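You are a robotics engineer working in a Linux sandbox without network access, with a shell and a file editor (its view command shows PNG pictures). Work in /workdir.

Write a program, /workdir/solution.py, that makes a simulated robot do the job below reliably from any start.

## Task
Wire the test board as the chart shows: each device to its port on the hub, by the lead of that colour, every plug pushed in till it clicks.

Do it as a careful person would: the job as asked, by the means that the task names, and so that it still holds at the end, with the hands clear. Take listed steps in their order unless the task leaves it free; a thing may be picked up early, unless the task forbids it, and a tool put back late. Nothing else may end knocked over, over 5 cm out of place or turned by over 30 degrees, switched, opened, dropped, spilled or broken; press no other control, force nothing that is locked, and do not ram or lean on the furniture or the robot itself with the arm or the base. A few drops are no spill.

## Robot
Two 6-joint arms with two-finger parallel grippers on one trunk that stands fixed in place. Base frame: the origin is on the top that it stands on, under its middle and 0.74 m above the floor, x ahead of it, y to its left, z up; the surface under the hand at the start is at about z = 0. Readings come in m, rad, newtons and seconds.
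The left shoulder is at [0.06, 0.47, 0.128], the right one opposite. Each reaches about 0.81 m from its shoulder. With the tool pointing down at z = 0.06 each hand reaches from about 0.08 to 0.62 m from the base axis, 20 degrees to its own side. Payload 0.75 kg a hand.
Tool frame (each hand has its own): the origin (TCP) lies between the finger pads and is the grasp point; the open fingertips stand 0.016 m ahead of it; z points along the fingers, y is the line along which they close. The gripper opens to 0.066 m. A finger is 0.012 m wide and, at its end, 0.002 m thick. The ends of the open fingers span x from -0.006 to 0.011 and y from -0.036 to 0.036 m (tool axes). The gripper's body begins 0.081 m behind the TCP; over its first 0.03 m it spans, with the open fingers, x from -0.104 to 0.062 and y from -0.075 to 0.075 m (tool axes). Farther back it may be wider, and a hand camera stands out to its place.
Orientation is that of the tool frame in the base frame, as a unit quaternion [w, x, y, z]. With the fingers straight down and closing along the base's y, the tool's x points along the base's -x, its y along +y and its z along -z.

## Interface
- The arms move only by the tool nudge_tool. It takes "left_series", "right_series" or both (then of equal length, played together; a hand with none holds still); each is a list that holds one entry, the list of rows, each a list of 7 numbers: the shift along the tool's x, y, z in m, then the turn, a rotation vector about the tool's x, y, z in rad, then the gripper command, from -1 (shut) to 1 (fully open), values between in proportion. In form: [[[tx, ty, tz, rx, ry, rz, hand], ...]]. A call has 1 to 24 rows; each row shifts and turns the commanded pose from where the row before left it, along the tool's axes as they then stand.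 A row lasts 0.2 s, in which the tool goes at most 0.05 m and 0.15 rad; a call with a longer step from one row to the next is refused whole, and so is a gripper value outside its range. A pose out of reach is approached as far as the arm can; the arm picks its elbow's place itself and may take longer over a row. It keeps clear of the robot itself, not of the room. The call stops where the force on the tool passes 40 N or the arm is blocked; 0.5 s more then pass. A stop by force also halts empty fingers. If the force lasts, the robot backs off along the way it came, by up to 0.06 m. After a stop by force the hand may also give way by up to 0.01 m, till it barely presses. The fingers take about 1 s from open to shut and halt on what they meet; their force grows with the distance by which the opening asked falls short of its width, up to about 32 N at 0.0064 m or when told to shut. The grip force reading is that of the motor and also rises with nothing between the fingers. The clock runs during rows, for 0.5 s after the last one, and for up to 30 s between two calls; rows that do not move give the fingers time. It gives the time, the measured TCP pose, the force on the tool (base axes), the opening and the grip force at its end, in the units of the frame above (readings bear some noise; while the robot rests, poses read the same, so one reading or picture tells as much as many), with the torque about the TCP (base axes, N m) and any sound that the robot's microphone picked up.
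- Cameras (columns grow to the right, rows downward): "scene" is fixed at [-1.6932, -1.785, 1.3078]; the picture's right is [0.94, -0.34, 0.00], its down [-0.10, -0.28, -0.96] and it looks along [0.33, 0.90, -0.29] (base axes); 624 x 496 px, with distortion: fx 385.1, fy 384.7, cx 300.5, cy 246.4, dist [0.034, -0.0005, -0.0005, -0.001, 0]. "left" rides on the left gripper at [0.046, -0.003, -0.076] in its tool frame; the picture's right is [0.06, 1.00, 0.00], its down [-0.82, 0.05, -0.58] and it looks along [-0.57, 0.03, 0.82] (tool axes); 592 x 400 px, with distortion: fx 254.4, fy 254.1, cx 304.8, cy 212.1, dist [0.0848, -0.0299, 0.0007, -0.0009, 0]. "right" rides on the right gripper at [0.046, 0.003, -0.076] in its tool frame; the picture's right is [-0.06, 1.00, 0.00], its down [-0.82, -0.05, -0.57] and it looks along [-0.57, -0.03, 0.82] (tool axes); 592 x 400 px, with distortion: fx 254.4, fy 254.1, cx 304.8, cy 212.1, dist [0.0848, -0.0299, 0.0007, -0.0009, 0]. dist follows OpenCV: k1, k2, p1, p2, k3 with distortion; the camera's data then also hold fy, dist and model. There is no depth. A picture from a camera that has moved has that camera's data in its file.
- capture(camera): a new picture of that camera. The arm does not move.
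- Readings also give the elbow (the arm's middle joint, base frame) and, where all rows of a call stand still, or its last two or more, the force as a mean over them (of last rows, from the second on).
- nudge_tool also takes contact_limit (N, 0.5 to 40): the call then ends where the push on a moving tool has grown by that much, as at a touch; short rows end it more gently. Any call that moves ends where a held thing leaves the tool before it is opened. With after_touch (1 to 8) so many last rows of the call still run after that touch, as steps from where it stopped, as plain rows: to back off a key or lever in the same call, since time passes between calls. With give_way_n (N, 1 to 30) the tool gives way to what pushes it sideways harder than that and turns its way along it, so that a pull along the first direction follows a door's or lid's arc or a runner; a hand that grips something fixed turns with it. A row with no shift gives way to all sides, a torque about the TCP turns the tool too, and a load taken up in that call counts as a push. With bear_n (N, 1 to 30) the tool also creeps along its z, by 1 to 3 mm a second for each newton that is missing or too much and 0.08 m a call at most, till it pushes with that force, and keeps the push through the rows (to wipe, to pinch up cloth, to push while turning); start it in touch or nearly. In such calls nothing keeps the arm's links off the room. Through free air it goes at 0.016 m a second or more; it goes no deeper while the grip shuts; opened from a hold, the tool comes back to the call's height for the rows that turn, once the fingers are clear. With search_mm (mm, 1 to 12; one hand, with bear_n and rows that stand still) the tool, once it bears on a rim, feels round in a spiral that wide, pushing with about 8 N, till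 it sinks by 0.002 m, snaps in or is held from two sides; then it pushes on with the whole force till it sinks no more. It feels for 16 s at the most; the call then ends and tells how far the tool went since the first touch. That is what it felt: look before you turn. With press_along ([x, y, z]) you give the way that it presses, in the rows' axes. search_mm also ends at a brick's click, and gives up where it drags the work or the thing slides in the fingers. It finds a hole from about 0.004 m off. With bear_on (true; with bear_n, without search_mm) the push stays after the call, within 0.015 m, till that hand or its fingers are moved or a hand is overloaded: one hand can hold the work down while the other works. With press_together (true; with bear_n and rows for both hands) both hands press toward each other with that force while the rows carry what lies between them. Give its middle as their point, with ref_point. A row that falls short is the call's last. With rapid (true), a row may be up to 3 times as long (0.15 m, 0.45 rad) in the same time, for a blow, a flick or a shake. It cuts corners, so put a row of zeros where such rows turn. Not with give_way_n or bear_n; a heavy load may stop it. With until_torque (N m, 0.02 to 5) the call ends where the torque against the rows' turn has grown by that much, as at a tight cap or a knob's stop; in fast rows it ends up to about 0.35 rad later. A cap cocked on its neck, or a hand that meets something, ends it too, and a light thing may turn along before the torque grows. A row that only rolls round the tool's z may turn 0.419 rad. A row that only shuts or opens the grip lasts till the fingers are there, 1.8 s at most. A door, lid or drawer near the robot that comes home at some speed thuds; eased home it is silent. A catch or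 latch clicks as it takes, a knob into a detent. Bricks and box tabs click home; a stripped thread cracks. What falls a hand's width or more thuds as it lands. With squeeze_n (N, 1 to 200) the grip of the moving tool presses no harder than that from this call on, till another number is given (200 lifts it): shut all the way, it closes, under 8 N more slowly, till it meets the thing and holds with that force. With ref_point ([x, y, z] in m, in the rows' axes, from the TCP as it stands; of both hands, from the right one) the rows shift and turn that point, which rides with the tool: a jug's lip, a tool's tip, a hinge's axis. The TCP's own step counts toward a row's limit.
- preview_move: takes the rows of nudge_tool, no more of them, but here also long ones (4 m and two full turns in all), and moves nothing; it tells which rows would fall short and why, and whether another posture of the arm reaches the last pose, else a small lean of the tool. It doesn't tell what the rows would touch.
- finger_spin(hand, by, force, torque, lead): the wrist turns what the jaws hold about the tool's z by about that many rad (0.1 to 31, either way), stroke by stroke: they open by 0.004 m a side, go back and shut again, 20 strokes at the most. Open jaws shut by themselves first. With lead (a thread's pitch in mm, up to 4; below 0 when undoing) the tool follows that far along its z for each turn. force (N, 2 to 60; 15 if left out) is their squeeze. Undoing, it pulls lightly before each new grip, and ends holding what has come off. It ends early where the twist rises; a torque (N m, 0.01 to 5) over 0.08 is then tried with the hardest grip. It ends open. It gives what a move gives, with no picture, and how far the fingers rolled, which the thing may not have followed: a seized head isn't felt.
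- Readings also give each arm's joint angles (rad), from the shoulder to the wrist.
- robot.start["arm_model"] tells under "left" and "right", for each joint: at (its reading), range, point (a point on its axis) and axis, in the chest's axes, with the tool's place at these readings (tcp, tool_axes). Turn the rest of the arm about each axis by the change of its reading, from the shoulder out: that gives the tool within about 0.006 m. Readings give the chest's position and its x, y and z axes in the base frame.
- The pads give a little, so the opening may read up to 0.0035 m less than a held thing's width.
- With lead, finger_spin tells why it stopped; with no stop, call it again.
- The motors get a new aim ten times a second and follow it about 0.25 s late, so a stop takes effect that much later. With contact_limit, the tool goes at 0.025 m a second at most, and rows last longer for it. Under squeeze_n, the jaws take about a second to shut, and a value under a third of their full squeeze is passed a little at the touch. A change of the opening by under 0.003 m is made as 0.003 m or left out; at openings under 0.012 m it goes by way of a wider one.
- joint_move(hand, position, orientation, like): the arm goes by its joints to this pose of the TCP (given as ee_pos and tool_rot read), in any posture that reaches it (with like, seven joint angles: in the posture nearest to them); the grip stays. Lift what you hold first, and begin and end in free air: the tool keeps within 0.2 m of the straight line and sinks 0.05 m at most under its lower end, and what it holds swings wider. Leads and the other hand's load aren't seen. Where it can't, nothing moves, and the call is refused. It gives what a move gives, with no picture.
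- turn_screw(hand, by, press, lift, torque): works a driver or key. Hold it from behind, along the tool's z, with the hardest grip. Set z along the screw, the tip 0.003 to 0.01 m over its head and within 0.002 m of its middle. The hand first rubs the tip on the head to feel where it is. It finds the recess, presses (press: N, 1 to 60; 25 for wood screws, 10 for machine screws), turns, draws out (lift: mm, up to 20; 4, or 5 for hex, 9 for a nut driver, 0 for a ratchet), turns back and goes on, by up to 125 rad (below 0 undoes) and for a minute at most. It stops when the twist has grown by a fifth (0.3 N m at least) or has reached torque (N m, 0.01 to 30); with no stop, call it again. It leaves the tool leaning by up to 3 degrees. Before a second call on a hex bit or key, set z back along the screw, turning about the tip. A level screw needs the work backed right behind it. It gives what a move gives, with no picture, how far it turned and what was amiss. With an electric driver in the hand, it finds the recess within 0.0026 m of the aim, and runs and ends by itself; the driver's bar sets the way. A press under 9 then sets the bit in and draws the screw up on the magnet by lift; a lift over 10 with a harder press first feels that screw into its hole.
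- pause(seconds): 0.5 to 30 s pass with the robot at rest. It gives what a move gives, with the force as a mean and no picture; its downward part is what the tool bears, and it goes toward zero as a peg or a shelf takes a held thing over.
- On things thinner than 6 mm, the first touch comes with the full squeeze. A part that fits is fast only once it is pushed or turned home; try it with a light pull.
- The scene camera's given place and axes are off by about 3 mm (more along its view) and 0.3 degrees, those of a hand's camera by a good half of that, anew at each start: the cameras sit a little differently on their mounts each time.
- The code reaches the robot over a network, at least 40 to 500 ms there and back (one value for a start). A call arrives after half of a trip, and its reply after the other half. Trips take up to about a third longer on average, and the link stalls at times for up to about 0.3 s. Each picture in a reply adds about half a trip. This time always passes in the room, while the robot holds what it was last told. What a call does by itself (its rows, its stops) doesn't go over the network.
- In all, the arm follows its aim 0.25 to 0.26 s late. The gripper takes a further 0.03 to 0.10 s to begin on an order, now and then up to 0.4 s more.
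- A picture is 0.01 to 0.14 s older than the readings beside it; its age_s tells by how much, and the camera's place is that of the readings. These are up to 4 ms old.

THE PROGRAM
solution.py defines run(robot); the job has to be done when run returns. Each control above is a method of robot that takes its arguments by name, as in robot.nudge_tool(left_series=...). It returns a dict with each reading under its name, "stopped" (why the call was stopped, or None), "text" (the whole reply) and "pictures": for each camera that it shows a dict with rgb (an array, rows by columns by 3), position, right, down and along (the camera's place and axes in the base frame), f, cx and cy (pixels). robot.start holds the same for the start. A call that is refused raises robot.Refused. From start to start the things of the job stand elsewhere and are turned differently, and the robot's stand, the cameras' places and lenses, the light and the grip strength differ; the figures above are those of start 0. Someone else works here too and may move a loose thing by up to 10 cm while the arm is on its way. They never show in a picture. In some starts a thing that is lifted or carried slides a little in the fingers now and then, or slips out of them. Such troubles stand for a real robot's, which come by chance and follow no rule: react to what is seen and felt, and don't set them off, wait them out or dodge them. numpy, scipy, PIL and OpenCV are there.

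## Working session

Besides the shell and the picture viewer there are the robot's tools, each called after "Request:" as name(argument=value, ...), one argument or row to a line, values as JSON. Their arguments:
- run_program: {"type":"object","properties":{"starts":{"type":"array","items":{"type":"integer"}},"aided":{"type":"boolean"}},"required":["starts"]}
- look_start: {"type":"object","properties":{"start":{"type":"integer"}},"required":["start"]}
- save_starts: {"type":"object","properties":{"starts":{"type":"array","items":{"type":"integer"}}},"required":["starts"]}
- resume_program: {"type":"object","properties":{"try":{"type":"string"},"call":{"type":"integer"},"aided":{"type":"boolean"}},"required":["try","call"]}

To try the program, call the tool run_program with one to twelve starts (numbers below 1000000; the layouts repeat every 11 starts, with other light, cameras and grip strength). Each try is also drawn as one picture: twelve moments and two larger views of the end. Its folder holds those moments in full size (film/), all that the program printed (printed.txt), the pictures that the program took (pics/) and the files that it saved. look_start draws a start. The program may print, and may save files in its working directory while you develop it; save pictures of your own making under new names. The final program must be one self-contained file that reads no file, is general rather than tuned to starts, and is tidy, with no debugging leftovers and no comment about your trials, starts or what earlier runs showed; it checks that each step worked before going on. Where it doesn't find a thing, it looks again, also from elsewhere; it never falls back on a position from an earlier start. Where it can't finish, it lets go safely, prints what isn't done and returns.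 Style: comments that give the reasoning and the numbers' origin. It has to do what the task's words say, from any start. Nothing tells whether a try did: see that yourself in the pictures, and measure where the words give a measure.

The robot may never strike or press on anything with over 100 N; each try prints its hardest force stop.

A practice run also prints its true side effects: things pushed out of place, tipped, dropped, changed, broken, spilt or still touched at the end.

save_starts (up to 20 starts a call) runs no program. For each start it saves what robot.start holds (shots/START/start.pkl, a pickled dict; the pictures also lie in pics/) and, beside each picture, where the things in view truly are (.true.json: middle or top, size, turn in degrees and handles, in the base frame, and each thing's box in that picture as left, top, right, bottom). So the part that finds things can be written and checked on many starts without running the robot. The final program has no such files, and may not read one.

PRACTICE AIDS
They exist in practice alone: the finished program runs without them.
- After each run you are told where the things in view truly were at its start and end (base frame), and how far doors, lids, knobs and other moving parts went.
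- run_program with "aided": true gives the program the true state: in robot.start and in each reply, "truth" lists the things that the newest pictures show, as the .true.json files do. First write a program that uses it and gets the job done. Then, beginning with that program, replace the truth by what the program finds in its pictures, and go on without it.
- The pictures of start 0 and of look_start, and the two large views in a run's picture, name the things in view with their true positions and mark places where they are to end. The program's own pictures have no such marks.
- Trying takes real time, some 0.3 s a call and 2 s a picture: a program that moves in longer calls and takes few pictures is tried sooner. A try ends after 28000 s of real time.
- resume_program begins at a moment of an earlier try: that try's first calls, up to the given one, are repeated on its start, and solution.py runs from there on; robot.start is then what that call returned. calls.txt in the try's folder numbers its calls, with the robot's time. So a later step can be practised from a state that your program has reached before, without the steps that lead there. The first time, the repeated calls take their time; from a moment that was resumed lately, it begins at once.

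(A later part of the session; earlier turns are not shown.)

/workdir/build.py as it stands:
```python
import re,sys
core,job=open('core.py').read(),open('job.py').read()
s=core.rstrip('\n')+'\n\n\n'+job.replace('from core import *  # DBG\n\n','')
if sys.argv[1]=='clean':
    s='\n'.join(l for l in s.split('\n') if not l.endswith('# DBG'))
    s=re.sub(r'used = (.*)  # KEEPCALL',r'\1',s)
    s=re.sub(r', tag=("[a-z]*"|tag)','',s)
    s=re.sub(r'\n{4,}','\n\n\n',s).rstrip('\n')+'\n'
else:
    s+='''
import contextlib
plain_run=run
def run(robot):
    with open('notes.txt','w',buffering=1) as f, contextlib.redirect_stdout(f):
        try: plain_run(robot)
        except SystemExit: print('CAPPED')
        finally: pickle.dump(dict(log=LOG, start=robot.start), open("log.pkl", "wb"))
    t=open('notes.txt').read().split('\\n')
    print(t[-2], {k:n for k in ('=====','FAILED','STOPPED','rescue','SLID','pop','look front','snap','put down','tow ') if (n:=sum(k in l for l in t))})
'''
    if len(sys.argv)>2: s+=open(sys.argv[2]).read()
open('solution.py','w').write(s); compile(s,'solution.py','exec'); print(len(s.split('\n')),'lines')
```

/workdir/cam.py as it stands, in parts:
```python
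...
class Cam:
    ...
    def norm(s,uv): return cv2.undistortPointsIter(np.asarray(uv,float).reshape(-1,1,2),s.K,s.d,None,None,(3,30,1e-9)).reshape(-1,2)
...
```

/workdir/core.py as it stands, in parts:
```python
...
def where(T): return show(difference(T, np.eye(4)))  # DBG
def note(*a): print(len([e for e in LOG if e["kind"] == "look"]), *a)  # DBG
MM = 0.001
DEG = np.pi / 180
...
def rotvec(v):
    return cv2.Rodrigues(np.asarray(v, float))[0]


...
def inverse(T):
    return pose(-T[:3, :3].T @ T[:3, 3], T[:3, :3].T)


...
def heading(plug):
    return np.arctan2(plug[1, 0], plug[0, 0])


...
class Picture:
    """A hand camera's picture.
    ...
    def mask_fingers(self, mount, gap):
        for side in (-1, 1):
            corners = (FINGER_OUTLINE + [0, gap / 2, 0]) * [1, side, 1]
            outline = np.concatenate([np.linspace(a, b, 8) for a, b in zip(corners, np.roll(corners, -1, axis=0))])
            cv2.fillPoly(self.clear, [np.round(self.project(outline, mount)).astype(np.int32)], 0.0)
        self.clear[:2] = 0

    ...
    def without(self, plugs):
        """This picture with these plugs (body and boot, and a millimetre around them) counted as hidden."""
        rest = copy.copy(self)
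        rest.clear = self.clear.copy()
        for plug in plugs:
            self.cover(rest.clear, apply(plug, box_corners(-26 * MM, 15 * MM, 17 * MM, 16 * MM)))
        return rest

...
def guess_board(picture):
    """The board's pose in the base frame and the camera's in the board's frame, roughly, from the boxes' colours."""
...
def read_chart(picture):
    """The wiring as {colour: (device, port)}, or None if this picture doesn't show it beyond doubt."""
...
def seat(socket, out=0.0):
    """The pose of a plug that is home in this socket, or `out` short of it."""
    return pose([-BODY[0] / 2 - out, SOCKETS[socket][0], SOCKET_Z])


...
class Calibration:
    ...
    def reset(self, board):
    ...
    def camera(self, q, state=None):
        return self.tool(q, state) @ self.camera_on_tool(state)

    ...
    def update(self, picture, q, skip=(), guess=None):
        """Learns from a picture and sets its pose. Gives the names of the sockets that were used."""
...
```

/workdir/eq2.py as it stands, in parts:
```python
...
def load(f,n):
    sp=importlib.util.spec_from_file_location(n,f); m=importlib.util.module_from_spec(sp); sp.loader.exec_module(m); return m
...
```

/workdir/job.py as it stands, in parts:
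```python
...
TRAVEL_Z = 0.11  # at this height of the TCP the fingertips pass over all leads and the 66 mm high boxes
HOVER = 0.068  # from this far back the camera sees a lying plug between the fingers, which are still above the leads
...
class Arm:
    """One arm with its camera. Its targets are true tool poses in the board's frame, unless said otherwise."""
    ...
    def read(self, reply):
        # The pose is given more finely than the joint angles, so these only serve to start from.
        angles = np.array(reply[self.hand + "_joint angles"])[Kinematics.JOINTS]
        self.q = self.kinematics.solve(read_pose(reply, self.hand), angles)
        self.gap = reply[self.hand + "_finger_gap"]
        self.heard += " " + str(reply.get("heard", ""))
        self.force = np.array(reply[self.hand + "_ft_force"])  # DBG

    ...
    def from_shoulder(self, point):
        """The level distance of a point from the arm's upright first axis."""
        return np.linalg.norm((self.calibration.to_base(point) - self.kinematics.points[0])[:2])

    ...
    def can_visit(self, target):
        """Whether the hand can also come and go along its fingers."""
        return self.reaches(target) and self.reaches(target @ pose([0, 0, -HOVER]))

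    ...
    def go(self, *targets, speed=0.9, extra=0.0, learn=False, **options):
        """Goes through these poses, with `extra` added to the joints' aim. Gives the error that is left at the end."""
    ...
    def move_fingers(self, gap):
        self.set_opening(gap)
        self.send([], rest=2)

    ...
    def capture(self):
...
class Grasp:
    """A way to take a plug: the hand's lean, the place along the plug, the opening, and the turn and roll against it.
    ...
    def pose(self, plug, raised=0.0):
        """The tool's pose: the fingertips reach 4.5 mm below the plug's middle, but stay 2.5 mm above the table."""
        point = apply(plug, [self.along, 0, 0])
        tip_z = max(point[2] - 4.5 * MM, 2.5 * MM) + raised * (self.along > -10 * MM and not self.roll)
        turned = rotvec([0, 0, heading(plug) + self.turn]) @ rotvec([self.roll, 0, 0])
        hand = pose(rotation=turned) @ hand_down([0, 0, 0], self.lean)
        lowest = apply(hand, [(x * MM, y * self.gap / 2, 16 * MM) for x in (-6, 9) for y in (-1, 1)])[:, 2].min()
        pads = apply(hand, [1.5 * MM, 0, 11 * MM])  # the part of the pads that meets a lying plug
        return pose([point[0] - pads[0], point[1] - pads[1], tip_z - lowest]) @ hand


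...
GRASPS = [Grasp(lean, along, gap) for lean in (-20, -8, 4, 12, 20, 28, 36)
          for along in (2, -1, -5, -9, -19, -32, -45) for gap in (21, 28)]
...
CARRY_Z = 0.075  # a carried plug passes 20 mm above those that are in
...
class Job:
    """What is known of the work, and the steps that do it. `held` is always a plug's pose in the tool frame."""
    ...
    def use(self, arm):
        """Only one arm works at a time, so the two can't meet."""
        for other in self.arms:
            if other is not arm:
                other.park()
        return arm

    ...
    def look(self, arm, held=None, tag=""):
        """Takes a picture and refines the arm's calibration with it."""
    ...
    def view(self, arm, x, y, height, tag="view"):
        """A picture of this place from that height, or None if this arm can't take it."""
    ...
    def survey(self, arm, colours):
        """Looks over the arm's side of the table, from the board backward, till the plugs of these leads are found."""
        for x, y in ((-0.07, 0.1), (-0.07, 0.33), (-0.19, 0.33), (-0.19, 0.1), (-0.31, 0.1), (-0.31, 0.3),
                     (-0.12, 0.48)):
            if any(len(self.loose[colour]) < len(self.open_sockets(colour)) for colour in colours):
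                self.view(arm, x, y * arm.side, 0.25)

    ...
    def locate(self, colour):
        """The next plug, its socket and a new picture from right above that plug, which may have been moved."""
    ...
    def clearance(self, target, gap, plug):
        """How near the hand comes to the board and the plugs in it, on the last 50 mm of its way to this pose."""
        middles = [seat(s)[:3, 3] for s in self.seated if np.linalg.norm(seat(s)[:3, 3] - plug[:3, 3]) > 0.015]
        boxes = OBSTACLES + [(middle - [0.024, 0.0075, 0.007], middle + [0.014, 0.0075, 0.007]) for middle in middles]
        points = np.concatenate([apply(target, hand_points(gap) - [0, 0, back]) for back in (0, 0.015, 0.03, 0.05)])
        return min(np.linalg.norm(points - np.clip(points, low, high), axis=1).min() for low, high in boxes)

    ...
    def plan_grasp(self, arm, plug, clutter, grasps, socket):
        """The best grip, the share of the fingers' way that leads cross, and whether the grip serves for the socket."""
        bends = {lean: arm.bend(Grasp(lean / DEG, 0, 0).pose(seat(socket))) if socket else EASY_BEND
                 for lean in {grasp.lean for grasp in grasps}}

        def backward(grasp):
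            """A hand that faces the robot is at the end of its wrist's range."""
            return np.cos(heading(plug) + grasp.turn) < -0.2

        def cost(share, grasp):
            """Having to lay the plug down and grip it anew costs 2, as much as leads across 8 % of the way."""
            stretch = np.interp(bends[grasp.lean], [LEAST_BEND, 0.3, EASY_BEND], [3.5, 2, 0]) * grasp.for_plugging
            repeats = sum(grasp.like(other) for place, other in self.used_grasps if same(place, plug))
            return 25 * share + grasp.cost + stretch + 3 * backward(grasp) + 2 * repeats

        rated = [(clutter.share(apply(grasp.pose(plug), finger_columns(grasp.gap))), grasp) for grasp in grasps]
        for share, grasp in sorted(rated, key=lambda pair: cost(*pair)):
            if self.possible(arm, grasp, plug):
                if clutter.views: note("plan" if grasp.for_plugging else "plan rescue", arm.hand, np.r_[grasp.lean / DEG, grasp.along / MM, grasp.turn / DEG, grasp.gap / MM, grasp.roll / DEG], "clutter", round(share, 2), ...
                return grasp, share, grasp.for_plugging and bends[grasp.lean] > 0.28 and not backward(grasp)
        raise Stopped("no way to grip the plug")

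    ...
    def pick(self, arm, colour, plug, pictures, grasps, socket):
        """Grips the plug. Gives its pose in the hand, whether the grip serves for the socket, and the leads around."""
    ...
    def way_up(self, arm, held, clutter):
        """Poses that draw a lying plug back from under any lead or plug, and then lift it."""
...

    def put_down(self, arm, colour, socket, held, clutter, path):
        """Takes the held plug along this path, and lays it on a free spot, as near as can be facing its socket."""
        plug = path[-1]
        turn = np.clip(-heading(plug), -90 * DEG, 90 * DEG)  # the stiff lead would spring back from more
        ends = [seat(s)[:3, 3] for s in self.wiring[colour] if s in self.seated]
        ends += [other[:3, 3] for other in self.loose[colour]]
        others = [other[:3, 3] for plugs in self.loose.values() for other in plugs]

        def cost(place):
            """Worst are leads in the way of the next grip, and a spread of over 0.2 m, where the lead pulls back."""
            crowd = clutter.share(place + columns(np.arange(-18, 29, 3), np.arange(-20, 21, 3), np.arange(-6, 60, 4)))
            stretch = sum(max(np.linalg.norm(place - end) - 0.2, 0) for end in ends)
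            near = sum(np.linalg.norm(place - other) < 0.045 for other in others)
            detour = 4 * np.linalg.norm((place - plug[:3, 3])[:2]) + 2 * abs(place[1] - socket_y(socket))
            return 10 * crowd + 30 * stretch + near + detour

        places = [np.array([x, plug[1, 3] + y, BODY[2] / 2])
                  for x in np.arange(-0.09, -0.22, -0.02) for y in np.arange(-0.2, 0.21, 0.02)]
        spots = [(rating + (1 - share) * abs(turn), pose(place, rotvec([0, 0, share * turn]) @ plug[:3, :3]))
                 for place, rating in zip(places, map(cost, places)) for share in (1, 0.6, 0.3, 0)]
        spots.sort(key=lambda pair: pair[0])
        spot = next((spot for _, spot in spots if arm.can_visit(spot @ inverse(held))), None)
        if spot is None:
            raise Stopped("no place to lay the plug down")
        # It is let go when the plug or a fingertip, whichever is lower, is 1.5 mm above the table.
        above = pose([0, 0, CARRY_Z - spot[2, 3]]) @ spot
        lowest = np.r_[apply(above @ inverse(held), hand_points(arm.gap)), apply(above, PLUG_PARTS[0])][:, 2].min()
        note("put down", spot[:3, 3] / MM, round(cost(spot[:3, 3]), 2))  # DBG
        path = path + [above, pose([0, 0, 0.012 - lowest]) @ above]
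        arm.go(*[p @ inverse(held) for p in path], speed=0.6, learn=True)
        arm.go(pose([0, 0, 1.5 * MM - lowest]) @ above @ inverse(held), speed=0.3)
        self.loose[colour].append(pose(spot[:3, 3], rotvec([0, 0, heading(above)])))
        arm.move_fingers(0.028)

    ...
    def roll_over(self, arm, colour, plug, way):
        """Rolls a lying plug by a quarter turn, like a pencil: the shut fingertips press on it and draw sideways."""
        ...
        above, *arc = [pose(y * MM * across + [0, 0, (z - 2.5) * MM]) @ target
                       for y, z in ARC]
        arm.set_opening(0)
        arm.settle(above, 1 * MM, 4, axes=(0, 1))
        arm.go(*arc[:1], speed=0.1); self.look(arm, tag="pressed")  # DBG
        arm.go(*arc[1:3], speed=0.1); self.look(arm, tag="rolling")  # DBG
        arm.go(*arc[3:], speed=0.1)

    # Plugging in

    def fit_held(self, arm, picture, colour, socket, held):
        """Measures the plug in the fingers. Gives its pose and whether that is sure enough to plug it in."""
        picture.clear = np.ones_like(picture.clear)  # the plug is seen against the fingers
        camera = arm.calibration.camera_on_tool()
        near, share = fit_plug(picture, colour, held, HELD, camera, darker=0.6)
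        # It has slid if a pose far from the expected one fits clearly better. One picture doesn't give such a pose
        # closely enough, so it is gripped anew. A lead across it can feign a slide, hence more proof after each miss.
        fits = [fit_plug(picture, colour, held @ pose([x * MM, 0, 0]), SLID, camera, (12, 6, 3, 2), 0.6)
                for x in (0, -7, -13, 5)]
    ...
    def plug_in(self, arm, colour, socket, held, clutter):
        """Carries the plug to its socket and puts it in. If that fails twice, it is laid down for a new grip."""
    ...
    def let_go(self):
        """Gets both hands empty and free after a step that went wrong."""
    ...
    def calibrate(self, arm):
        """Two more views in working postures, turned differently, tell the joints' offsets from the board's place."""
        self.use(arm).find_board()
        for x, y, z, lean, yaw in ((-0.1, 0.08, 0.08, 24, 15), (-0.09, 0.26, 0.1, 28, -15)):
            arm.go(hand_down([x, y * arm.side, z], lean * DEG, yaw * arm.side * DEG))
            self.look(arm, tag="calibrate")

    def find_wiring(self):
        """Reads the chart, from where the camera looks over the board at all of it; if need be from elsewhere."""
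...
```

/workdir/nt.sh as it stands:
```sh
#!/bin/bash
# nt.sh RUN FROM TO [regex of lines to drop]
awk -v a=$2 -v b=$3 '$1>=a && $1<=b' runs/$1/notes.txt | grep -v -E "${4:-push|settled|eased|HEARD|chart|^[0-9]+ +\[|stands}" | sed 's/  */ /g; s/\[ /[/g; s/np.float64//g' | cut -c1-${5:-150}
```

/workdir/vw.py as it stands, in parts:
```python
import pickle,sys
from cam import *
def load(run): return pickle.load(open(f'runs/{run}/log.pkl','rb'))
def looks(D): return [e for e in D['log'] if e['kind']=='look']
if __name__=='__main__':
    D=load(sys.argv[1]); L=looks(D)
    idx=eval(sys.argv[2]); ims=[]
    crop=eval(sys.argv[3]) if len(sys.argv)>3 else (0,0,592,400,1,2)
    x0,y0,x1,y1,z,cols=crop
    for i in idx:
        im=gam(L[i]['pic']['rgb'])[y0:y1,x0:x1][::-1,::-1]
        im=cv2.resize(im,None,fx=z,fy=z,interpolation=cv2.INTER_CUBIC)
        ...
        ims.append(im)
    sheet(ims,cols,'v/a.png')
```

View /workdir/v/a.png

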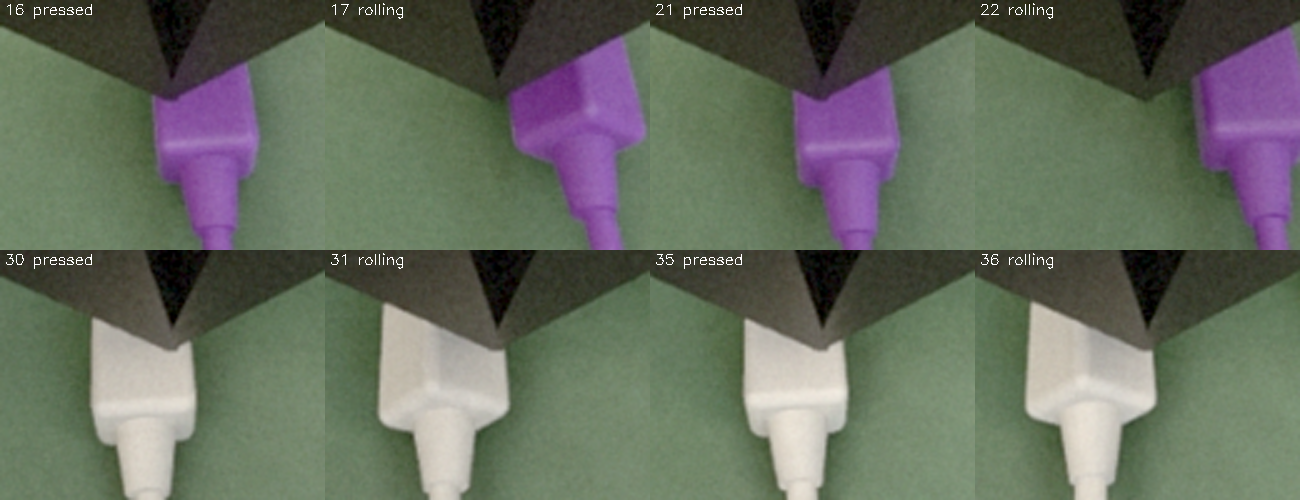

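```bash
cd /workdir && cp old/job_026.py job.py && python - <<'E'
s=open('job.py').read()
s=s.replace('''    # Plugging in

    def fit_held''','''    def roll_over(self, arm, colour, socket, plug, pictures, way):
        grasps = [Grasp(lean, -22, 15, 0, -22 * way) for lean in (4, -8, 12, -20, 20)]
        held, _, clutter = self.pick(arm, colour, plug, pictures, grasps, None)
        self.put_down(arm, colour, socket, held, clutter, self.way_up(arm, held, clutter), way * 72 * DEG)
        self.look(arm, tag="rolled")  # DBG
        back = arm.tool @ pose([0, 0, -HOVER])
        arm.go(back, pose([0, 0, TRAVEL_Z - back[2, 3]]) @ back)

    # Plugging in

    def fit_held''')
s=s.replace("def put_down(self, arm, colour, socket, held, clutter, path):","def put_down(self, arm, colour, socket, held, clutter, path, roll=0.0):")
s=s.replace('''        plug = path[-1]
        turn = np.clip''','''        plug = path[-1] @ pose(rotation=rotvec([roll, 0, 0]))
        turn = np.clip''')
s=s.replace('''        spot = next((spot for _, spot in spots if arm.can_visit(spot @ inverse(held))), None)
''','''        spot = next((spot for _, spot in spots if self.clearance(spot @ inverse(held), arm.gap, spot) > 0.012
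                     and arm.can_visit(spot @ inverse(held))), None)
''')
s=s.replace('''"plain", round(rated[[g.cost for g in grasps].index(0)][0], 2), ''','')
s=s.replace('''note("put down", spot[:3, 3] / MM, round(cost(spot[:3, 3]), 2))''','''note("put down", where(spot), round(cost(spot[:3, 3]), 2), "lowest", round((CARRY_Z - lowest) / MM, 1))''')
open('job.py','w').write(s)
E
cat > /tmp/x_roll.py <<'E'
def _test(job):
    arm = job.arms[1]
    def again(colour, near):
        pic = job.view(arm, min(near[0, 3], -0.04), near[1, 3], 0.22)
        job.used_grasps = []
        return min(job.loose[colour], key=lambda p: np.linalg.norm(p[:3, 3] - near[:3, 3])), [pic]
    job.survey(arm, ["purple", "white"])
    for colour, way in (("purple", 1), ("white", -1)):
        try:
            plug, socket, pictures = job.locate(colour)
            job.use(arm)
            for k in range(2):
                job.roll_over(arm, colour, socket, plug, pictures, way)
                plug, pictures = again(colour, job.loose[colour][-1])
                held, fit, clutter = job.pick(arm, colour, plug, pictures, GRASPS, socket)
                note("WIDTH", colour, arm.gap, where(plug))
                if k == 0:
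                    arm.move_fingers(0.028)
                    plug, pictures = again(colour, plug)
            note("=====", colour, socket, fit)
            job.plug_in(arm, colour, socket, held, clutter)
        except Exception as e:
            note("FAILED", repr(e)); job.let_go()
    raise SystemExit
TEST = _test
E
python build.py debug /tmp/x_roll.py
```

```text
1759 lines
```

Request:
run_program(
  starts=[66,68],
  aided=true,
)

```text
start 66: the program ran to its end; ended at 133 s after 40 calls; force stops 0; side effects: none; picture: runs/029_start66/film.png
truly, at the start (base frame, m): red lead middle [0.204, 0.33, 0.003]; red plug middle [0.302, 0.359, 0.007], turned -91.0 degrees; red plug middle [0.3, 0.297, 0.007], turned -91.0 degrees; blue lead middle [0.206, 0.113, 0.003]; blue plug middle [0.3, 0.17, 0.007], turned -97.0 degrees; blue plug middle [0.292, 0.108, 0.007], turned -97.0 degrees; purple lead middle [0.117, -0.026, 0.003]; purple plug middle [0.219, -0.042, 0.007], turned -116.0 degrees; purple plug middle [0.192, -0.098, 0.007], turned -116.0 degrees; white lead middle [0.205, -0.144, 0.003]; white plug middle [0.284, -0.072, 0.007], turned -77.0 degrees; white plug middle [0.298, -0.132, 0.007], turned -77.0 degrees; orange plug middle [0.261, -0.329, 0.007], turned -111.0 degrees; orange plug middle [0.239, -0.387, 0.007], turned -111.0 degrees; wiring chart middle [0.577, -0.059, 0.133], turned -88.0 degrees
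truly, at the end (base frame, m): red lead middle [0.204, 0.33, 0.003]; red plug middle [0.302, 0.359, 0.007], turned -91.0 degrees; red plug middle [0.3, 0.297, 0.007], turned -91.0 degrees; yellow plug middle [0.194, 0.136, 0.007], turned -77.0 degrees; blue lead middle [0.206, 0.113, 0.003]; blue plug middle [0.3, 0.17, 0.007], turned -97.0 degrees; blue plug middle [0.292, 0.108, 0.007], turned -97.0 degrees; purple lead middle [0.117, -0.027, 0.003]; purple plug middle [0.219, -0.045, 0.007], turned -116.0 degrees; purple plug middle [0.192, -0.098, 0.007], turned -116.0 degrees; white lead middle [0.205, -0.144, 0.003]; white plug middle [0.284, -0.072, 0.007], turned -77.0 degrees; white plug middle [0.298, -0.132, 0.007], turned -77.0 degrees; orange plug middle [0.239, -0.387, 0.007], turned -111.0 degrees; wiring chart middle [0.577, -0.059, 0.133], turned -88.0 degrees
CAPPED {'FAILED': 2, 'rescue': 1}

start 68: the program ran to its end; ended at 305 s after 114 calls; force stops 0; side effects: none; picture: runs/029_start68/film.png
truly, at the start (base frame, m): red plug middle [0.258, 0.374, 0.007], turned -77.0 degrees; red plug middle [0.277, 0.314, 0.007], turned -81.0 degrees; yellow lead middle [0.166, 0.284, 0.004]; yellow plug middle [0.267, 0.255, 0.007], turned -119.0 degrees; yellow plug middle [0.231, 0.208, 0.007], turned -122.0 degrees; blue lead middle [0.242, 0.178, 0.003]; blue plug middle [0.344, 0.213, 0.007], turned -116.0 degrees; blue plug middle [0.317, 0.157, 0.007], turned -116.0 degrees; purple lead middle [0.205, -0.047, 0.003]; purple plug middle [0.3, -0.007, 0.007], turned -85.0 degrees; purple plug middle [0.305, -0.069, 0.007], turned -85.0 degrees; white lead middle [0.174, -0.128, 0.003]; white plug middle [0.273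, -0.105, 0.007], turned -94.0 degrees; white plug middle [0.268, -0.167, 0.007], turned -94.0 degrees; orange lead middle [0.185, -0.228, 0.003]; orange plug middle [0.285, -0.248, 0.007], turned -119.0 degrees
truly, at the end (base frame, m): yellow lead middle [0.166, 0.284, 0.004]; yellow plug middle [0.231, 0.208, 0.007], turned -122.0 degrees; blue lead middle [0.242, 0.178, 0.003]; blue plug middle [0.344, 0.213, 0.007], turned -116.0 degrees; blue plug middle [0.317, 0.157, 0.007], turned -116.0 degrees; purple lead middle [0.215, -0.031, 0.003]; purple plug middle [0.318, -0.016, 0.007], turned -98.0 degrees; purple plug middle [0.307, -0.069, 0.007], turned -91.0 degrees; white lead middle [0.202, -0.181, 0.005]; white plug middle [0.281, -0.103, 0.007], turned -59.0 degrees; white plug middle [0.306, -0.204, 0.007], turned -83.0 degrees; orange lead middle [0.185, -0.229, 0.003]; orange plug middle [0.284, -0.248, 0.007], turned -118.0 degrees; orange plug middle [0.255, -0.302, 0.007], turned -119.0 degrees; wiring chart middle [0.624, 0.104, 0.133], turned -90.0 degrees
CAPPED {'=====': 1, 'FAILED': 1, 'rescue': 4, 'SLID': 1, 'look front': 1, 'put down': 4}
```

```bash
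cd /workdir && for r in 66 68; do echo "## $r"; grep -E "WIDTH|FAILED|STOPPED|snap|pushed|put down| grip |plan| off " runs/029_start$r/notes.txt | sed 's/  */ /g' | cut -c1-130; done
```

```text
## 66
14 plan rescue right [ 12. -22. 0. 15. -22.] clutter 0.0 bend 0.8
14 grip 0.0 [ -18.4 1.3 23.6 2.6 -163.9 31.1]
14 FAILED Stopped('the fingers closed on nothing')
15 FAILED Stopped('no way to grip the plug')
## 68
14 plan rescue right [ 12. -22. 0. 15. -22.] clutter 0.0 bend 0.8
14 grip 0.0061 [ -19.4 3.9 19.7 3.1 -163.9 32.3]
14 put down [-90. -57.6 7. 72. 0.9 -0.7] 0.11 lowest 8.9
17 plan right [20. -1. 0. 28. 0.] clutter 0.0 bend 0.84
17 grip 0.0141 [ 1.3 0.9 12.7 -0. -158.8 1.5]
17 WIDTH purple 0.0141 [-87. -53.9 6.4 0.1 -0.3 -1.5]
19 plan rescue right [ 20. -22. 0. 15. -22.] clutter 0.0 bend 0.8
19 grip 0.0 [ -15.9 2.1 26.3 4.9 -155.7 29.6]
19 FAILED Stopped('the fingers closed on nothing')
21 plan rescue right [ 12. -22. 0. 15. 22.] clutter 0.0 bend 0.8
21 grip 0.0065 [ -19. -2.7 20. -2.9 -164.3 -31.8]
21 put down [-130. -216.5 7. -71.5 0.7 0.5] 0.08 lowest 8.9
24 plan right [12. -1. 0. 28. 0.] clutter 0.0 bend 1.86
24 grip 0.0141 [ 0.7 0.8 12.9 -0.1 -167.4 0.1]
24 WIDTH white 0.0141 [-127.9 -223.8 6.6 -0.1 -0.4 -1. ]
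26 plan rescue right [ 12. -22. 0. 15. 22.] clutter 0.01 bend 0.8
26 grip 0.0065 [ -18.2 -1.8 19.6 -3.1 -164. -32. ]
26 put down [-130. -224.2 7. -71.9 0.7 0.5] 0.06 lowest 8.9
29 plan right [12. -1. 0. 28. 0.] clutter 0.0 bend 1.86
29 grip 0.0141 [ 2.1 0.5 12.9 -0. -167.2 0.3]
29 WIDTH white 0.0141 [-127.1 -230.9 6.5 0.1 -0.3 -2. ]
30 put down [ -90. -252. 7. 0.3 -17.2 0. ] 0.2 lowest 10.4
```

```bash
cd /workdir && python vw.py 029_start68 "[13,14,20,21,25,26]" "(200,70,410,230,2,3)"
```

```text
(no output)
```

View /workdir/v/a.png

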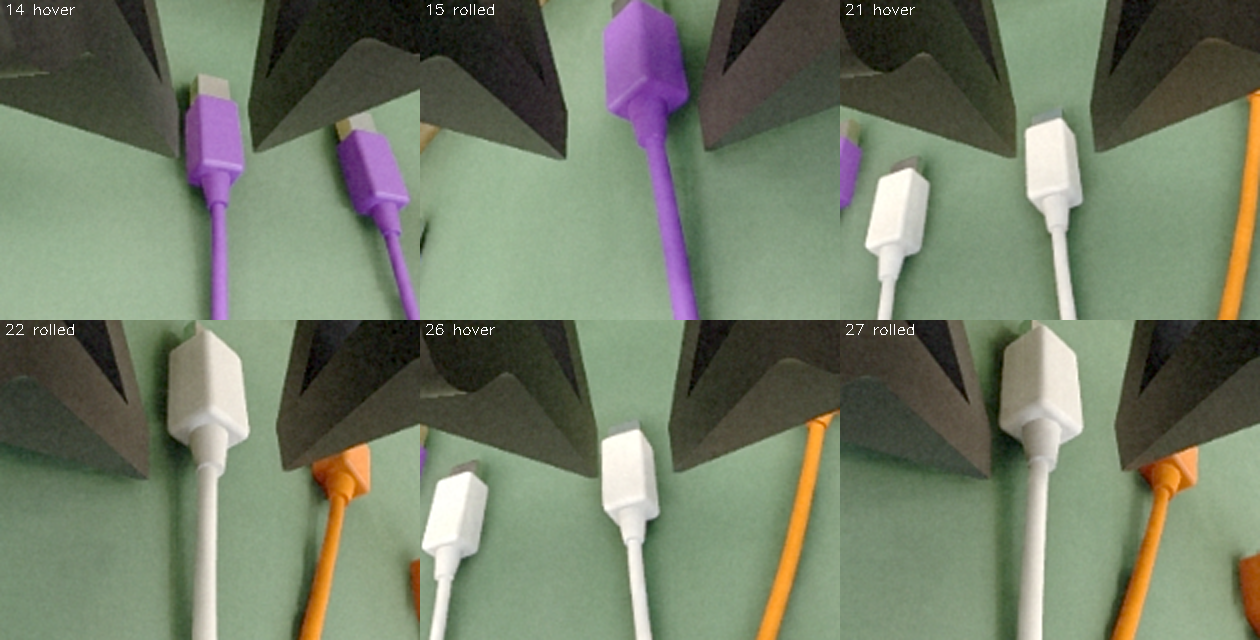

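```bash
cd /workdir && python - <<'E'
s=open('job.py').read()
s=s.replace('''        self.loose[colour].append(pose(spot[:3, 3], rotvec([0, 0, heading(above)])))
''','''        if roll: self.look(arm, held, tag="release")  # DBG
        self.loose[colour].append(pose(spot[:3, 3], rotvec([0, 0, heading(above)])))
''')
s=s.replace('''        self.put_down(arm, colour, socket, held, clutter, self.way_up(arm, held, clutter), way * 72 * DEG)
''','''        self.look(arm, held, tag="gripped")  # DBG
        self.put_down(arm, colour, socket, held, clutter, self.way_up(arm, held, clutter), way * 76 * DEG)
''')
s=s.replace("tip_z = max(point[2] - 4.5 * MM, 2.5 * MM) + raised","tip_z = (max(point[2] - 4.5 * MM, 2.5 * MM) if self.gap > 0.02 else 0.5 * MM) + raised")
open('job.py','w').write(s)
E
python build.py debug /tmp/x_roll.py
```

```text
1761 lines
```

Request:
run_program(
  starts=[68],
  aided=true,
)

```text
start 68: the program ran to its end; ended at 174 s after 64 calls; force stops 0; side effects: none; picture: runs/030_start68/film.png
truly, at the start (base frame, m): red plug middle [0.258, 0.374, 0.007], turned -77.0 degrees; red plug middle [0.277, 0.314, 0.007], turned -81.0 degrees; yellow lead middle [0.166, 0.284, 0.004]; yellow plug middle [0.267, 0.255, 0.007], turned -119.0 degrees; yellow plug middle [0.231, 0.208, 0.007], turned -122.0 degrees; blue lead middle [0.242, 0.178, 0.003]; blue plug middle [0.344, 0.213, 0.007], turned -116.0 degrees; blue plug middle [0.317, 0.157, 0.007], turned -116.0 degrees; purple lead middle [0.205, -0.047, 0.003]; purple plug middle [0.3, -0.007, 0.007], turned -85.0 degrees; purple plug middle [0.305, -0.069, 0.007], turned -85.0 degrees; white lead middle [0.174, -0.128, 0.003]; white plug middle [0.273, -0.105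, 0.007], turned -94.0 degrees; white plug middle [0.268, -0.167, 0.007], turned -94.0 degrees; orange lead middle [0.185, -0.228, 0.003]; orange plug middle [0.285, -0.248, 0.007], turned -119.0 degrees
truly, at the end (base frame, m): yellow lead middle [0.166, 0.284, 0.004]; yellow plug middle [0.231, 0.208, 0.007], turned -122.0 degrees; blue lead middle [0.242, 0.178, 0.003]; blue plug middle [0.344, 0.213, 0.007], turned -116.0 degrees; blue plug middle [0.317, 0.157, 0.007], turned -116.0 degrees; purple lead middle [0.205, -0.047, 0.003]; purple plug middle [0.3, -0.007, 0.007], turned -85.0 degrees; purple plug middle [0.305, -0.069, 0.007], turned -85.0 degrees; white lead middle [0.173, -0.137, 0.003]; white plug middle [0.274, -0.105, 0.007], turned -90.0 degrees; white plug middle [0.266, -0.169, 0.007], turned -89.0 degrees; orange lead middle [0.185, -0.228, 0.003]; orange plug middle [0.285, -0.248, 0.007], turned -119.0 degrees; orange plug middle [0.255, -0.302, 0.007], turned -119.0 degrees
CAPPED {'FAILED': 2, 'STOPPED': 1, 'rescue': 2, 'put down': 1}
```

```bash
cd /workdir && grep -E "WIDTH|FAILED|STOPPED|snap|pushed|put down| grip |plan| off " runs/030_start68/notes.txt | sed 's/  */ /g' | cut -c1-130; python vw.py 030_start68 "[i for i,e in enumerate(L) if e['tag'] in ('gripped','release','rolled')][:12]" "(200,70,410,230,1.6,3)"
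```

```text
14 plan rescue right [ 12. -22. 0. 15. -22.] clutter 0.0 bend 0.8
14 FAILED Stopped('the fingers did not get down beside the plug')
16 plan rescue right [ 12. -22. 0. 15. 22.] clutter 0.0 bend 0.8
16 grip 0.0061 [ -19.6 -2.5 17. -2.7 -164.4 -32. ]
17 put down [-130. -216.7 7. -75.8 0.6 0.4] 0.08 lowest 14.7
19 STOPPED None [-165.7 -150.8 106.4]
19 FAILED Stopped("the arm can't get there")
```

View /workdir/v/a.png

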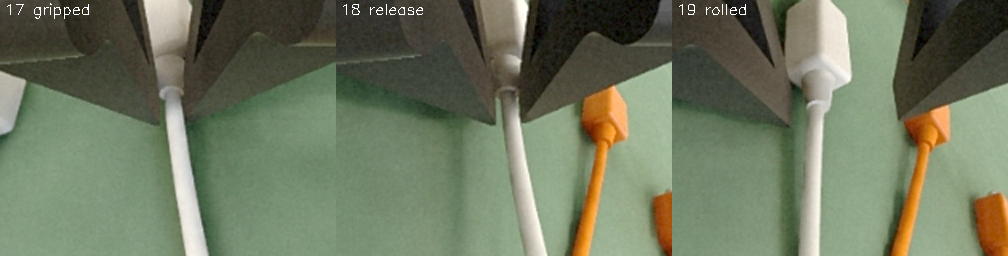

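```bash
cd /workdir && head -5 runs/027_start62/calls.txt | cut -c1-160; for p in "56 122" "57 123" "62 79"; do set -- $p; awk -v n=$2 '/capture/{c++; if(c==n){print FILENAME, $0; exit}}' runs/027_start$1/calls.txt | cut -c1-160; done; wc -l runs/027_start{56,57,62}/calls.txt
```

```text
1 3.1 s nudge_tool
2 5.4 s nudge_tool
3 5.6 s capture
4 15.0 s nudge_tool
5 15.2 s capture
runs/027_start56/calls.txt 792 1485.9 s capture
runs/027_start57/calls.txt 611 1255.3 s capture
runs/027_start62/calls.txt 387 834.9 s capture
 1358 runs/027_start56/calls.txt
  855 runs/027_start57/calls.txt
  935 runs/027_start62/calls.txt
 3148 total
```

```bash
cd /workdir && cp old/job_026.py job.py && python - <<'E'
s=open('job.py').read()
s=s.replace("def put_down(self, arm, colour, socket, held, clutter, path):","def put_down(self, arm, colour, socket, held, clutter, path, roll=0.0, height=1.5 * MM):")
s=s.replace('''        plug = path[-1]
        turn = np.clip''','''        plug = path[-1] @ pose(rotation=rotvec([roll, 0, 0]))
        turn = np.clip''')
s=s.replace('''        spot = next((spot for _, spot in spots if arm.can_visit(spot @ inverse(held))), None)
''','''        spot = next((spot for _, spot in spots if self.clearance(spot @ inverse(held), arm.gap, spot) > 0.012
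                     and arm.can_visit(spot @ inverse(held))), None)
''')
s=s.replace("pose([0, 0, 0.012 - lowest]) @ above]","pose([0, 0, height + 0.01 - lowest]) @ above]").replace("pose([0, 0, 1.5 * MM - lowest])","pose([0, 0, height - lowest])")
s=s.replace('''"plain", round(rated[[g.cost for g in grasps].index(0)][0], 2), ''','')
s=s.replace('''note("put down", spot[:3, 3] / MM, round(cost(spot[:3, 3]), 2))''','''note("put down", where(spot), round(cost(spot[:3, 3]), 2), "lowest", round((CARRY_Z - lowest) / MM, 1))''')
open('job.py','w').write(s)
E
cat > mkres.py <<'E'
"""mkres.py RUN OPEN_SOCKETS BODYFILE : hook that rebuilds the job's state after resume_program"""
import sys,pickle,numpy as np
D=pickle.load(open(f'runs/{sys.argv[1]}/log.pkl','rb')); st=D['start']
keep={k:st[k] for k in ('arm_model','chest position')}
open('/tmp/x_res.py','w').write(f'''
from numpy import array
KEEP={keep!r}
OPEN_NOW={sys.argv[2].split(",")!r}
class Proxy:
    def __init__(s,r): s.r=r
    def __getattr__(s,k): return getattr(s.r,k)
def plain_run(robot):
    p=Proxy(robot); p.start=dict(robot.pause(seconds=0.5),**KEEP)
    p.start["pictures"]={{h:robot.capture(camera=h)["pictures"][h] for h in ("left","right")}}
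    job=Job(p); arm=job.arms[1]
    job.arms[0].parked=True
    job.calibrate(arm); job.find_wiring()
    job.arms[0].calibration.reset(guess_board(arm.capture())[0]) if 0 else None
    job.arms[0].calibration=arm.calibration; job.arms_for=lambda y:[arm]
    job.room=lambda plug: arm.from_shoulder(plug[:3,3])
    job.seated={{s for v in job.wiring.values() for s in v}}-set(OPEN_NOW); job.filled=set(job.seated)
    job.arms=[arm]
    body(job,arm)
'''+open(sys.argv[3]).read())
E
cat > /tmp/b1.py <<'E'
def body(job, arm):
    colour = next(c for c, v in job.wiring.items() if OPEN_NOW[0] in v)
    for roll, height in ((0, 20), (40, 12), (-40, 12), (0, 35), (None, 0)):
        try:
            plug, socket, pictures = job.locate(colour)
            job.used_grasps = []
            held, fit, clutter = job.pick(arm, colour, plug, pictures, GRASPS, socket)
            note("WIDTH", colour, arm.gap, where(plug), "next", roll, height)
            if arm.gap > 0.01335 and fit and (roll != 0 or height != 20):
                job.plug_in(arm, colour, socket, held, clutter)
                if socket in job.seated: break
                plug, socket, pictures = job.locate(colour)
                held, fit, clutter = job.pick(arm, colour, plug, pictures, GRASPS, socket)
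            job.put_down(arm, colour, socket, held, clutter, job.way_up(arm, held, clutter), (roll or 0) * DEG, max(height, 1.5) * MM)
            job.look(arm, tag="released")
        except Stopped as e:
            note("FAILED", repr(e)); job.let_go()
    print("end")
E
python mkres.py 027_start62 camera /tmp/b1.py && python build.py debug /tmp/x_res.py
```

```text
1763 lines
```

Request:
resume_program(
  try="027_start62",
  call=387,
  aided=true,
)

```text
start 62: the program crashed; ended at 880 s after 13 calls; force stops 0; side effects: none; picture: runs/031_start62/film.png
truly, at the start (base frame, m): blue plug middle [0.236, 0.083, 0.007], turned -91.0 degrees; blue plug middle [0.236, 0.021, 0.007], turned -91.0 degrees; purple lead middle [0.187, -0.055, 0.003]; purple plug middle [0.287, -0.029, 0.007], turned -93.0 degrees; purple plug middle [0.284, -0.091, 0.007], turned -93.0 degrees; white lead middle [0.081, -0.233, 0.003]; orange lead middle [0.127, -0.245, 0.004]; orange plug middle [0.225, -0.268, 0.007], turned -121.0 degrees; orange plug middle [0.194, -0.322, 0.007], turned -121.0 degrees; wiring chart middle [0.565, -0.016, 0.133], turned -90.0 degrees
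truly, at the end (base frame, m): red lead middle [0.251, 0.225, 0.028]; red plug middle [0.331, 0.33, 0.04], turned -90.0 degrees; red plug middle [0.331, 0.119, 0.04], turned -90.0 degrees; yellow lead middle [0.249, 0.152, 0.022]; yellow plug middle [0.333, 0.252, 0.04], turned -90.0 degrees; yellow plug middle [0.333, 0.051, 0.04], turned -91.0 degrees; blue lead middle [0.238, 0.134, 0.021]; blue plug middle [0.333, 0.182, 0.04], turned -90.0 degrees; blue plug middle [0.333, 0.085, 0.04], turned -90.0 degrees; purple lead middle [0.244, -0.099, 0.02]; white lead middle [0.235, -0.168, 0.019]; orange lead middle [0.25, -0.221, 0.022]; wiring chart middle [0.565, -0.016, 0.133], turned -90.0 degrees
Traceback (most recent call last):
  File "solution.py", line 1721, in run
    try: plain_run(robot)
         ~~~~~~~~~^^^^^^^
  File "solution.py", line 1738, in plain_run
    job.calibrate(arm); job.find_wiring()
    ~~~~~~~~~~~~~^^^^^
  File "solution.py", line 1640, in calibrate
    self.use(arm).find_board()
    ~~~~~~~~~~~~~~~~~~~~~~~~^^
  File "solution.py", line 1086, in find_board
    raise Stopped("the board was not found")
<run_path>.Stopped: the board was not found
```

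```bash
cd /workdir && sed -n 737,842p core.py
```

```text
class Calibration:
    """A Kalman filter that turns an arm's joint readings into true poses in the board's frame.

    Its state has four times six numbers: the base frame's pose on the board, the offsets of the joints, the camera's
    offset on its mount, and an error at the tool that holds only near the present posture (play and sag).
    """

    LOCAL = np.r_[[0.35 * MM] * 3, [0.1 * DEG] * 3]  # what the other three parts leave unexplained
    SURPRISE = np.r_[np.zeros(6), [1 * DEG] * 6, np.zeros(12)]  # added doubt when nothing is where it is expected

    def __init__(self, kinematics, mount):
        self.kinematics, self.mount = kinematics, mount
        self.reset(np.eye(4))

    def reset(self, board):
        self.state = np.zeros(24)
        self.state[:6] = difference(inverse(board), np.eye(4))
        # Board and robot stand on the same level top. The hand's 2 to 6 degrees arise mostly in the light wrist
        # joints. The camera's figures are those of the robot's description.
        spread = np.r_[20 * MM, 20 * MM, 2 * MM, 0.2 * DEG, 0.2 * DEG, 4 * DEG,
                       np.array([1, 1, 1.5, 3.5, 3.5, 3.5]) * DEG, [1.5 * MM] * 3, [0.25 * DEG] * 3, self.LOCAL]
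        self.covariance = np.diag(spread ** 2)
        self.q = None

    def to_base(self, point):
        return apply(inverse(step_pose(self.state[:6])), point)

    def tool(self, q, state=None):
        s = self.state if state is None else state
        return step_pose(s[:6]) @ self.kinematics.forward(q + s[6:12]) @ step_pose(s[18:])

    def camera_on_tool(self, state=None):
        return self.mount @ step_pose((self.state if state is None else state)[12:18])

    def camera(self, q, state=None):
        return self.tool(q, state) @ self.camera_on_tool(state)

    def joints_for(self, target, q):
        """The joint readings at which the tool truly has this pose."""
        s = self.state
        wanted = inverse(step_pose(s[:6])) @ target @ inverse(step_pose(s[18:]))
        return self.kinematics.solve(wanted, q + s[6:12]) - s[6:12]

    def moved_to(self, q):
        """Lets the local error fade: after 0.4 rad in the joints a third of it is left."""
        if self.q is not None:
            keep = 0.9 * np.exp(-np.linalg.norm(q - self.q) / 0.4)
            fade = np.r_[np.ones(18), [keep] * 6]
            self.state = self.state * fade
            self.covariance = self.covariance * np.outer(fade, fade)
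            self.covariance[18:, 18:] += np.diag(self.LOCAL ** 2) * (1 - keep ** 2)
        self.q = q

    def update(self, picture, q, skip=(), guess=None):
        """Learns from a picture and sets its pose. Gives the names of the sockets that were used."""
        self.moved_to(q)
        # The hub's sockets repeat every 34 mm, so a rough guess is also tried to either side.
        guesses = [None] if guess is None else [pose([0, y * MM, 0]) @ guess for y in (0, -20, 20)]
        fits = [self.fit(picture, q, skip, guess, self.covariance) for guess in guesses]
        state, covariance, sockets, edges = max(fits, key=lambda fit: sum(fit[2].values()))
        if not sockets and edges < 3:
            # A wider search finds false marks more easily, so it needs two of them or one that is beyond doubt.
            wider = self.fit(picture, q, skip, guess, self.covariance + np.diag(self.SURPRISE ** 2))
            note("   wider", wider[2:])  # DBG
            if len(wider[2]) + wider[3] / 4 >= 2 or max(wider[2].values(), default=0) > 0.85:
                state, covariance, sockets, edges = wider
        self.state, self.covariance = state, covariance
        picture.pose = self.camera(q)
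        self.edges = edges  # DBG
        return list(sockets)

    def fit(self, picture, q, skip, guess, covariance):
        """Gives the new state and covariance, the sockets that agree with it and how many edge points do."""
        prior, information = self.state, np.linalg.inv(covariance)
        state, used, edges = prior, {}, 0
        for _ in range(0 if guess is None else 3):
            r, J = jacobian(lambda s: difference(self.camera(q, s), guess) / MM, state)
            state = state - np.linalg.solve(information + J.T @ J, J.T @ r + information @ (state - prior))
        for _ in range(4):
            picture.pose = self.camera(q, state)
            # The search reaches four standard deviations, but less than halfway to the next socket.
            ahead = np.array([0, np.clip(picture.pose[1, 3], -0.33, 0.33), SOCKET_Z])
            on_camera = apply(inverse(picture.pose), ahead)
            _, J = jacobian(lambda s: apply(self.camera(q, s), on_camera), state)
            reach = np.clip(4 * np.sqrt(np.trace(J @ covariance @ J.T)), 3 * MM, 15 * MM)
            sockets, edge = find_sockets(picture, reach, skip), find_plank_edge(picture, reach)
            if len(sockets) + len(edge) == 0:
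                break
            # A socket counts in two directions, good to 0.2 px if it matches well. An edge counts in one, to 0.7 px.
            points = np.array([s[1] for s in sockets for _ in (0, 1)] + [e[0] for e in edge])
            seen = np.array([s[2] for s in sockets for _ in (0, 1)] + [e[1] for e in edge])
            normals = np.array([n for _ in sockets for n in ((1, 0), (0, 1))] + [e[2] for e in edge], float)
            noise = np.r_[[0.2 + 2 * max(0, 0.9 - s[3]) for s in sockets for _ in (0, 1)], [0.7] * len(edge)]
            misses = lambda s: ((picture.project(points, self.camera(q, s)) - seen) * normals).sum(1) / noise
            for tolerance in (30, 10, 5, 3, 2, 2):  # false marks lose their weight step by step
                r, J = jacobian(misses, state)
                size = np.abs(r)
                size[:2 * len(sockets)] = np.repeat(np.hypot(*r[:2 * len(sockets)].reshape(-1, 2).T), 2)
                weight = 1 / (1 + (size / tolerance) ** 2) ** 2
                covariance = np.linalg.inv(information + J.T @ (J * weight[:, None]))
                state = state - covariance @ (J.T @ (weight * r) + information @ (state - prior))
            used = {s[0]: s[3] for s, w in zip(sockets, weight[::2]) if w > 0.15}
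            edges = int(np.sum(weight[2 * len(sockets):] > 0.15))
            if reach < 5 * MM:
                break
        return state, covariance, used, edges
```

```bash
cd /workdir && cat > mkres.py <<'E'
"""mkres.py RUN OPEN_SOCKETS BODYFILE [hand]: hook that rebuilds the job's state after resume_program"""
import sys,pickle,io,contextlib,numpy as np
from job import *
D=pickle.load(open(f'runs/{sys.argv[1]}/log.pkl','rb')); st=D['start']
keep={k:st[k] for k in ('arm_model','chest position')}
class R: start=st
cal={}; wiring=None
with contextlib.redirect_stdout(io.StringIO()):
  for hand in ('left','right'):
    arm=Arm(R,hand); n=0
    for e in [e for e in D['log'] if e['kind']=='look' and e['hand']==hand][:22]:
        p=Picture(e['pic']); p.mask_fingers(arm.mount,e['gap'])
        if e['tag']=='chart': p.pose=arm.calibration.camera(e['q']); wiring=read_chart(p) or wiring
        elif e['tag']=='':
            b,c=guess_board(p); arm.calibration.reset(b); arm.calibration.update(p,e['q'],guess=c)
        else: arm.calibration.update(p.without([seat(s) for s in e['seated']]+([] if e['held'] is None else [e['tool']@e['held']])),e['q'],e['seated'])
    cal[hand]=(arm.calibration.state.tolist(),arm.calibration.covariance.tolist())
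open('/tmp/x_res.py','w').write(f'''
from numpy import array
KEEP={keep!r}
CAL={cal!r}
OPEN_NOW={sys.argv[2].split(",")!r}
class Proxy:
    def __init__(s,r): s.r=r
    def __getattr__(s,k): return getattr(s.r,k)
def plain_run(robot):
    p=Proxy(robot); p.start=dict(robot.pause(seconds=0.5),**KEEP)
    p.start["pictures"]={{h:robot.capture(camera=h)["pictures"][h] for h in ("left","right")}}
    job=Job(p); job.wiring={wiring!r}
    for a in job.arms: a.calibration.state,a.calibration.covariance=map(np.array,CAL[a.hand]); a.calibration.q=np.zeros(6)
    job.seated={{s for v in job.wiring.values() for s in v}}-set(OPEN_NOW); job.filled=set(job.seated)
    body(job,job.arms[1])
'''+open(sys.argv[3]).read())
print(wiring)
E
python mkres.py 027_start62 camera /tmp/b1.py && python build.py debug /tmp/x_res.py
```

```text
{'red': ('battery', 'POWER'), 'orange': ('lamp', 'LAMP'), 'yellow': ('drive', '2'), 'blue': ('arm', '1'), 'purple': ('sensor', '4'), 'white': ('camera', 'USB')}
1759 lines
```

Request:
resume_program(
  try="027_start62",
  call=387,
  aided=true,
)

```text
start 62: the program ran to its end; ended at 994 s after 76 calls; force stops 0; side effects: none; picture: runs/032_start62/film.png
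truly, at the start (base frame, m): blue plug middle [0.236, 0.083, 0.007], turned -91.0 degrees; blue plug middle [0.236, 0.021, 0.007], turned -91.0 degrees; purple lead middle [0.187, -0.055, 0.003]; purple plug middle [0.287, -0.029, 0.007], turned -93.0 degrees; purple plug middle [0.284, -0.091, 0.007], turned -93.0 degrees; white lead middle [0.081, -0.233, 0.003]; orange lead middle [0.127, -0.245, 0.004]; orange plug middle [0.225, -0.268, 0.007], turned -121.0 degrees; orange plug middle [0.194, -0.322, 0.007], turned -121.0 degrees; wiring chart middle [0.565, -0.016, 0.133], turned -90.0 degrees
truly, at the end (base frame, m): red lead middle [0.251, 0.225, 0.028]; red plug middle [0.331, 0.33, 0.04], turned -90.0 degrees; red plug middle [0.331, 0.119, 0.04], turned -90.0 degrees; yellow lead middle [0.249, 0.152, 0.022]; yellow plug middle [0.333, 0.252, 0.04], turned -90.0 degrees; yellow plug middle [0.333, 0.051, 0.04], turned -91.0 degrees; blue lead middle [0.238, 0.134, 0.021]; blue plug middle [0.333, 0.182, 0.04], turned -90.0 degrees; blue plug middle [0.333, 0.085, 0.04], turned -90.0 degrees; purple lead middle [0.244, -0.1, 0.02]; white lead middle [0.211, -0.141, 0.018]; white plug middle [0.171, -0.187, 0.012], turned -15.0 degrees; orange lead middle [0.249, -0.219, 0.026]; wiring chart middle [0.565, -0.016, 0.133], turned -90.0 degrees
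end {'FAILED': 2, 'put down': 3}
```

```bash
cd /workdir && grep -E "WIDTH|FAILED|STOPPED|snap|pushed|put down|SLID| off " runs/032_start62/notes.txt | sed 's/  */ /g' | cut -c1-130
```

```text
4 WIDTH white 0.0128 [-102.6 -225.8 6.4 1.6 0.5 -48.3] next 0 20
4 put down [ -90. -245.2 7. 0.1 0.2 -0. ] 0.11 lowest 6.6
8 WIDTH white 0.0128 [-103.2 -227.9 6.6 2.2 -0.1 -48.6] next 40 12
8 put down [ -90. -248.2 7. 40. 0.8 -0.3] 0.1 lowest 9.7
13 WIDTH white 0.0128 [-100.9 -227.1 6.8 -0.9 0.9 -57.4] next -40 12
13 put down [-170. -226.4 7. -39.8 0.7 0.3] 0.77 lowest 9.7
21 FAILED Stopped('the plug is no longer where it was')
23 FAILED Stopped('the plug is no longer where it was')
```

```bash
cd /workdir && python vw.py 032_start62 "[2,4,9,13,20,22]" "(120,0,480,300,1.2,3)"; ./nt.sh 032_start62 14 23 | head -20
```

```text
19 seen white [-171.7 -188.2 7.2 1.6 -106.2] 0.72
20 seen white [-172. -186.8 7.5 -1.5 -100.5] 0.70
21 wider ({}, 0)
21 again [1.4 1.9 -0. -0. -0.2 0.1] 0.28
21 seen white [-173. -186.2 13.3 -20. -94.2] 0.67
21 FAILED Stopped('the plug is no longer where it was')
22 seen white [-171.8 -186.6 7.4 -1. -100.5] 0.70
23 wider ({}, 0)
23 again [2. 4.9 -0. -0.1 -0.4 -2.1] 0.22
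23 FAILED Stopped('the plug is no longer where it was')
```

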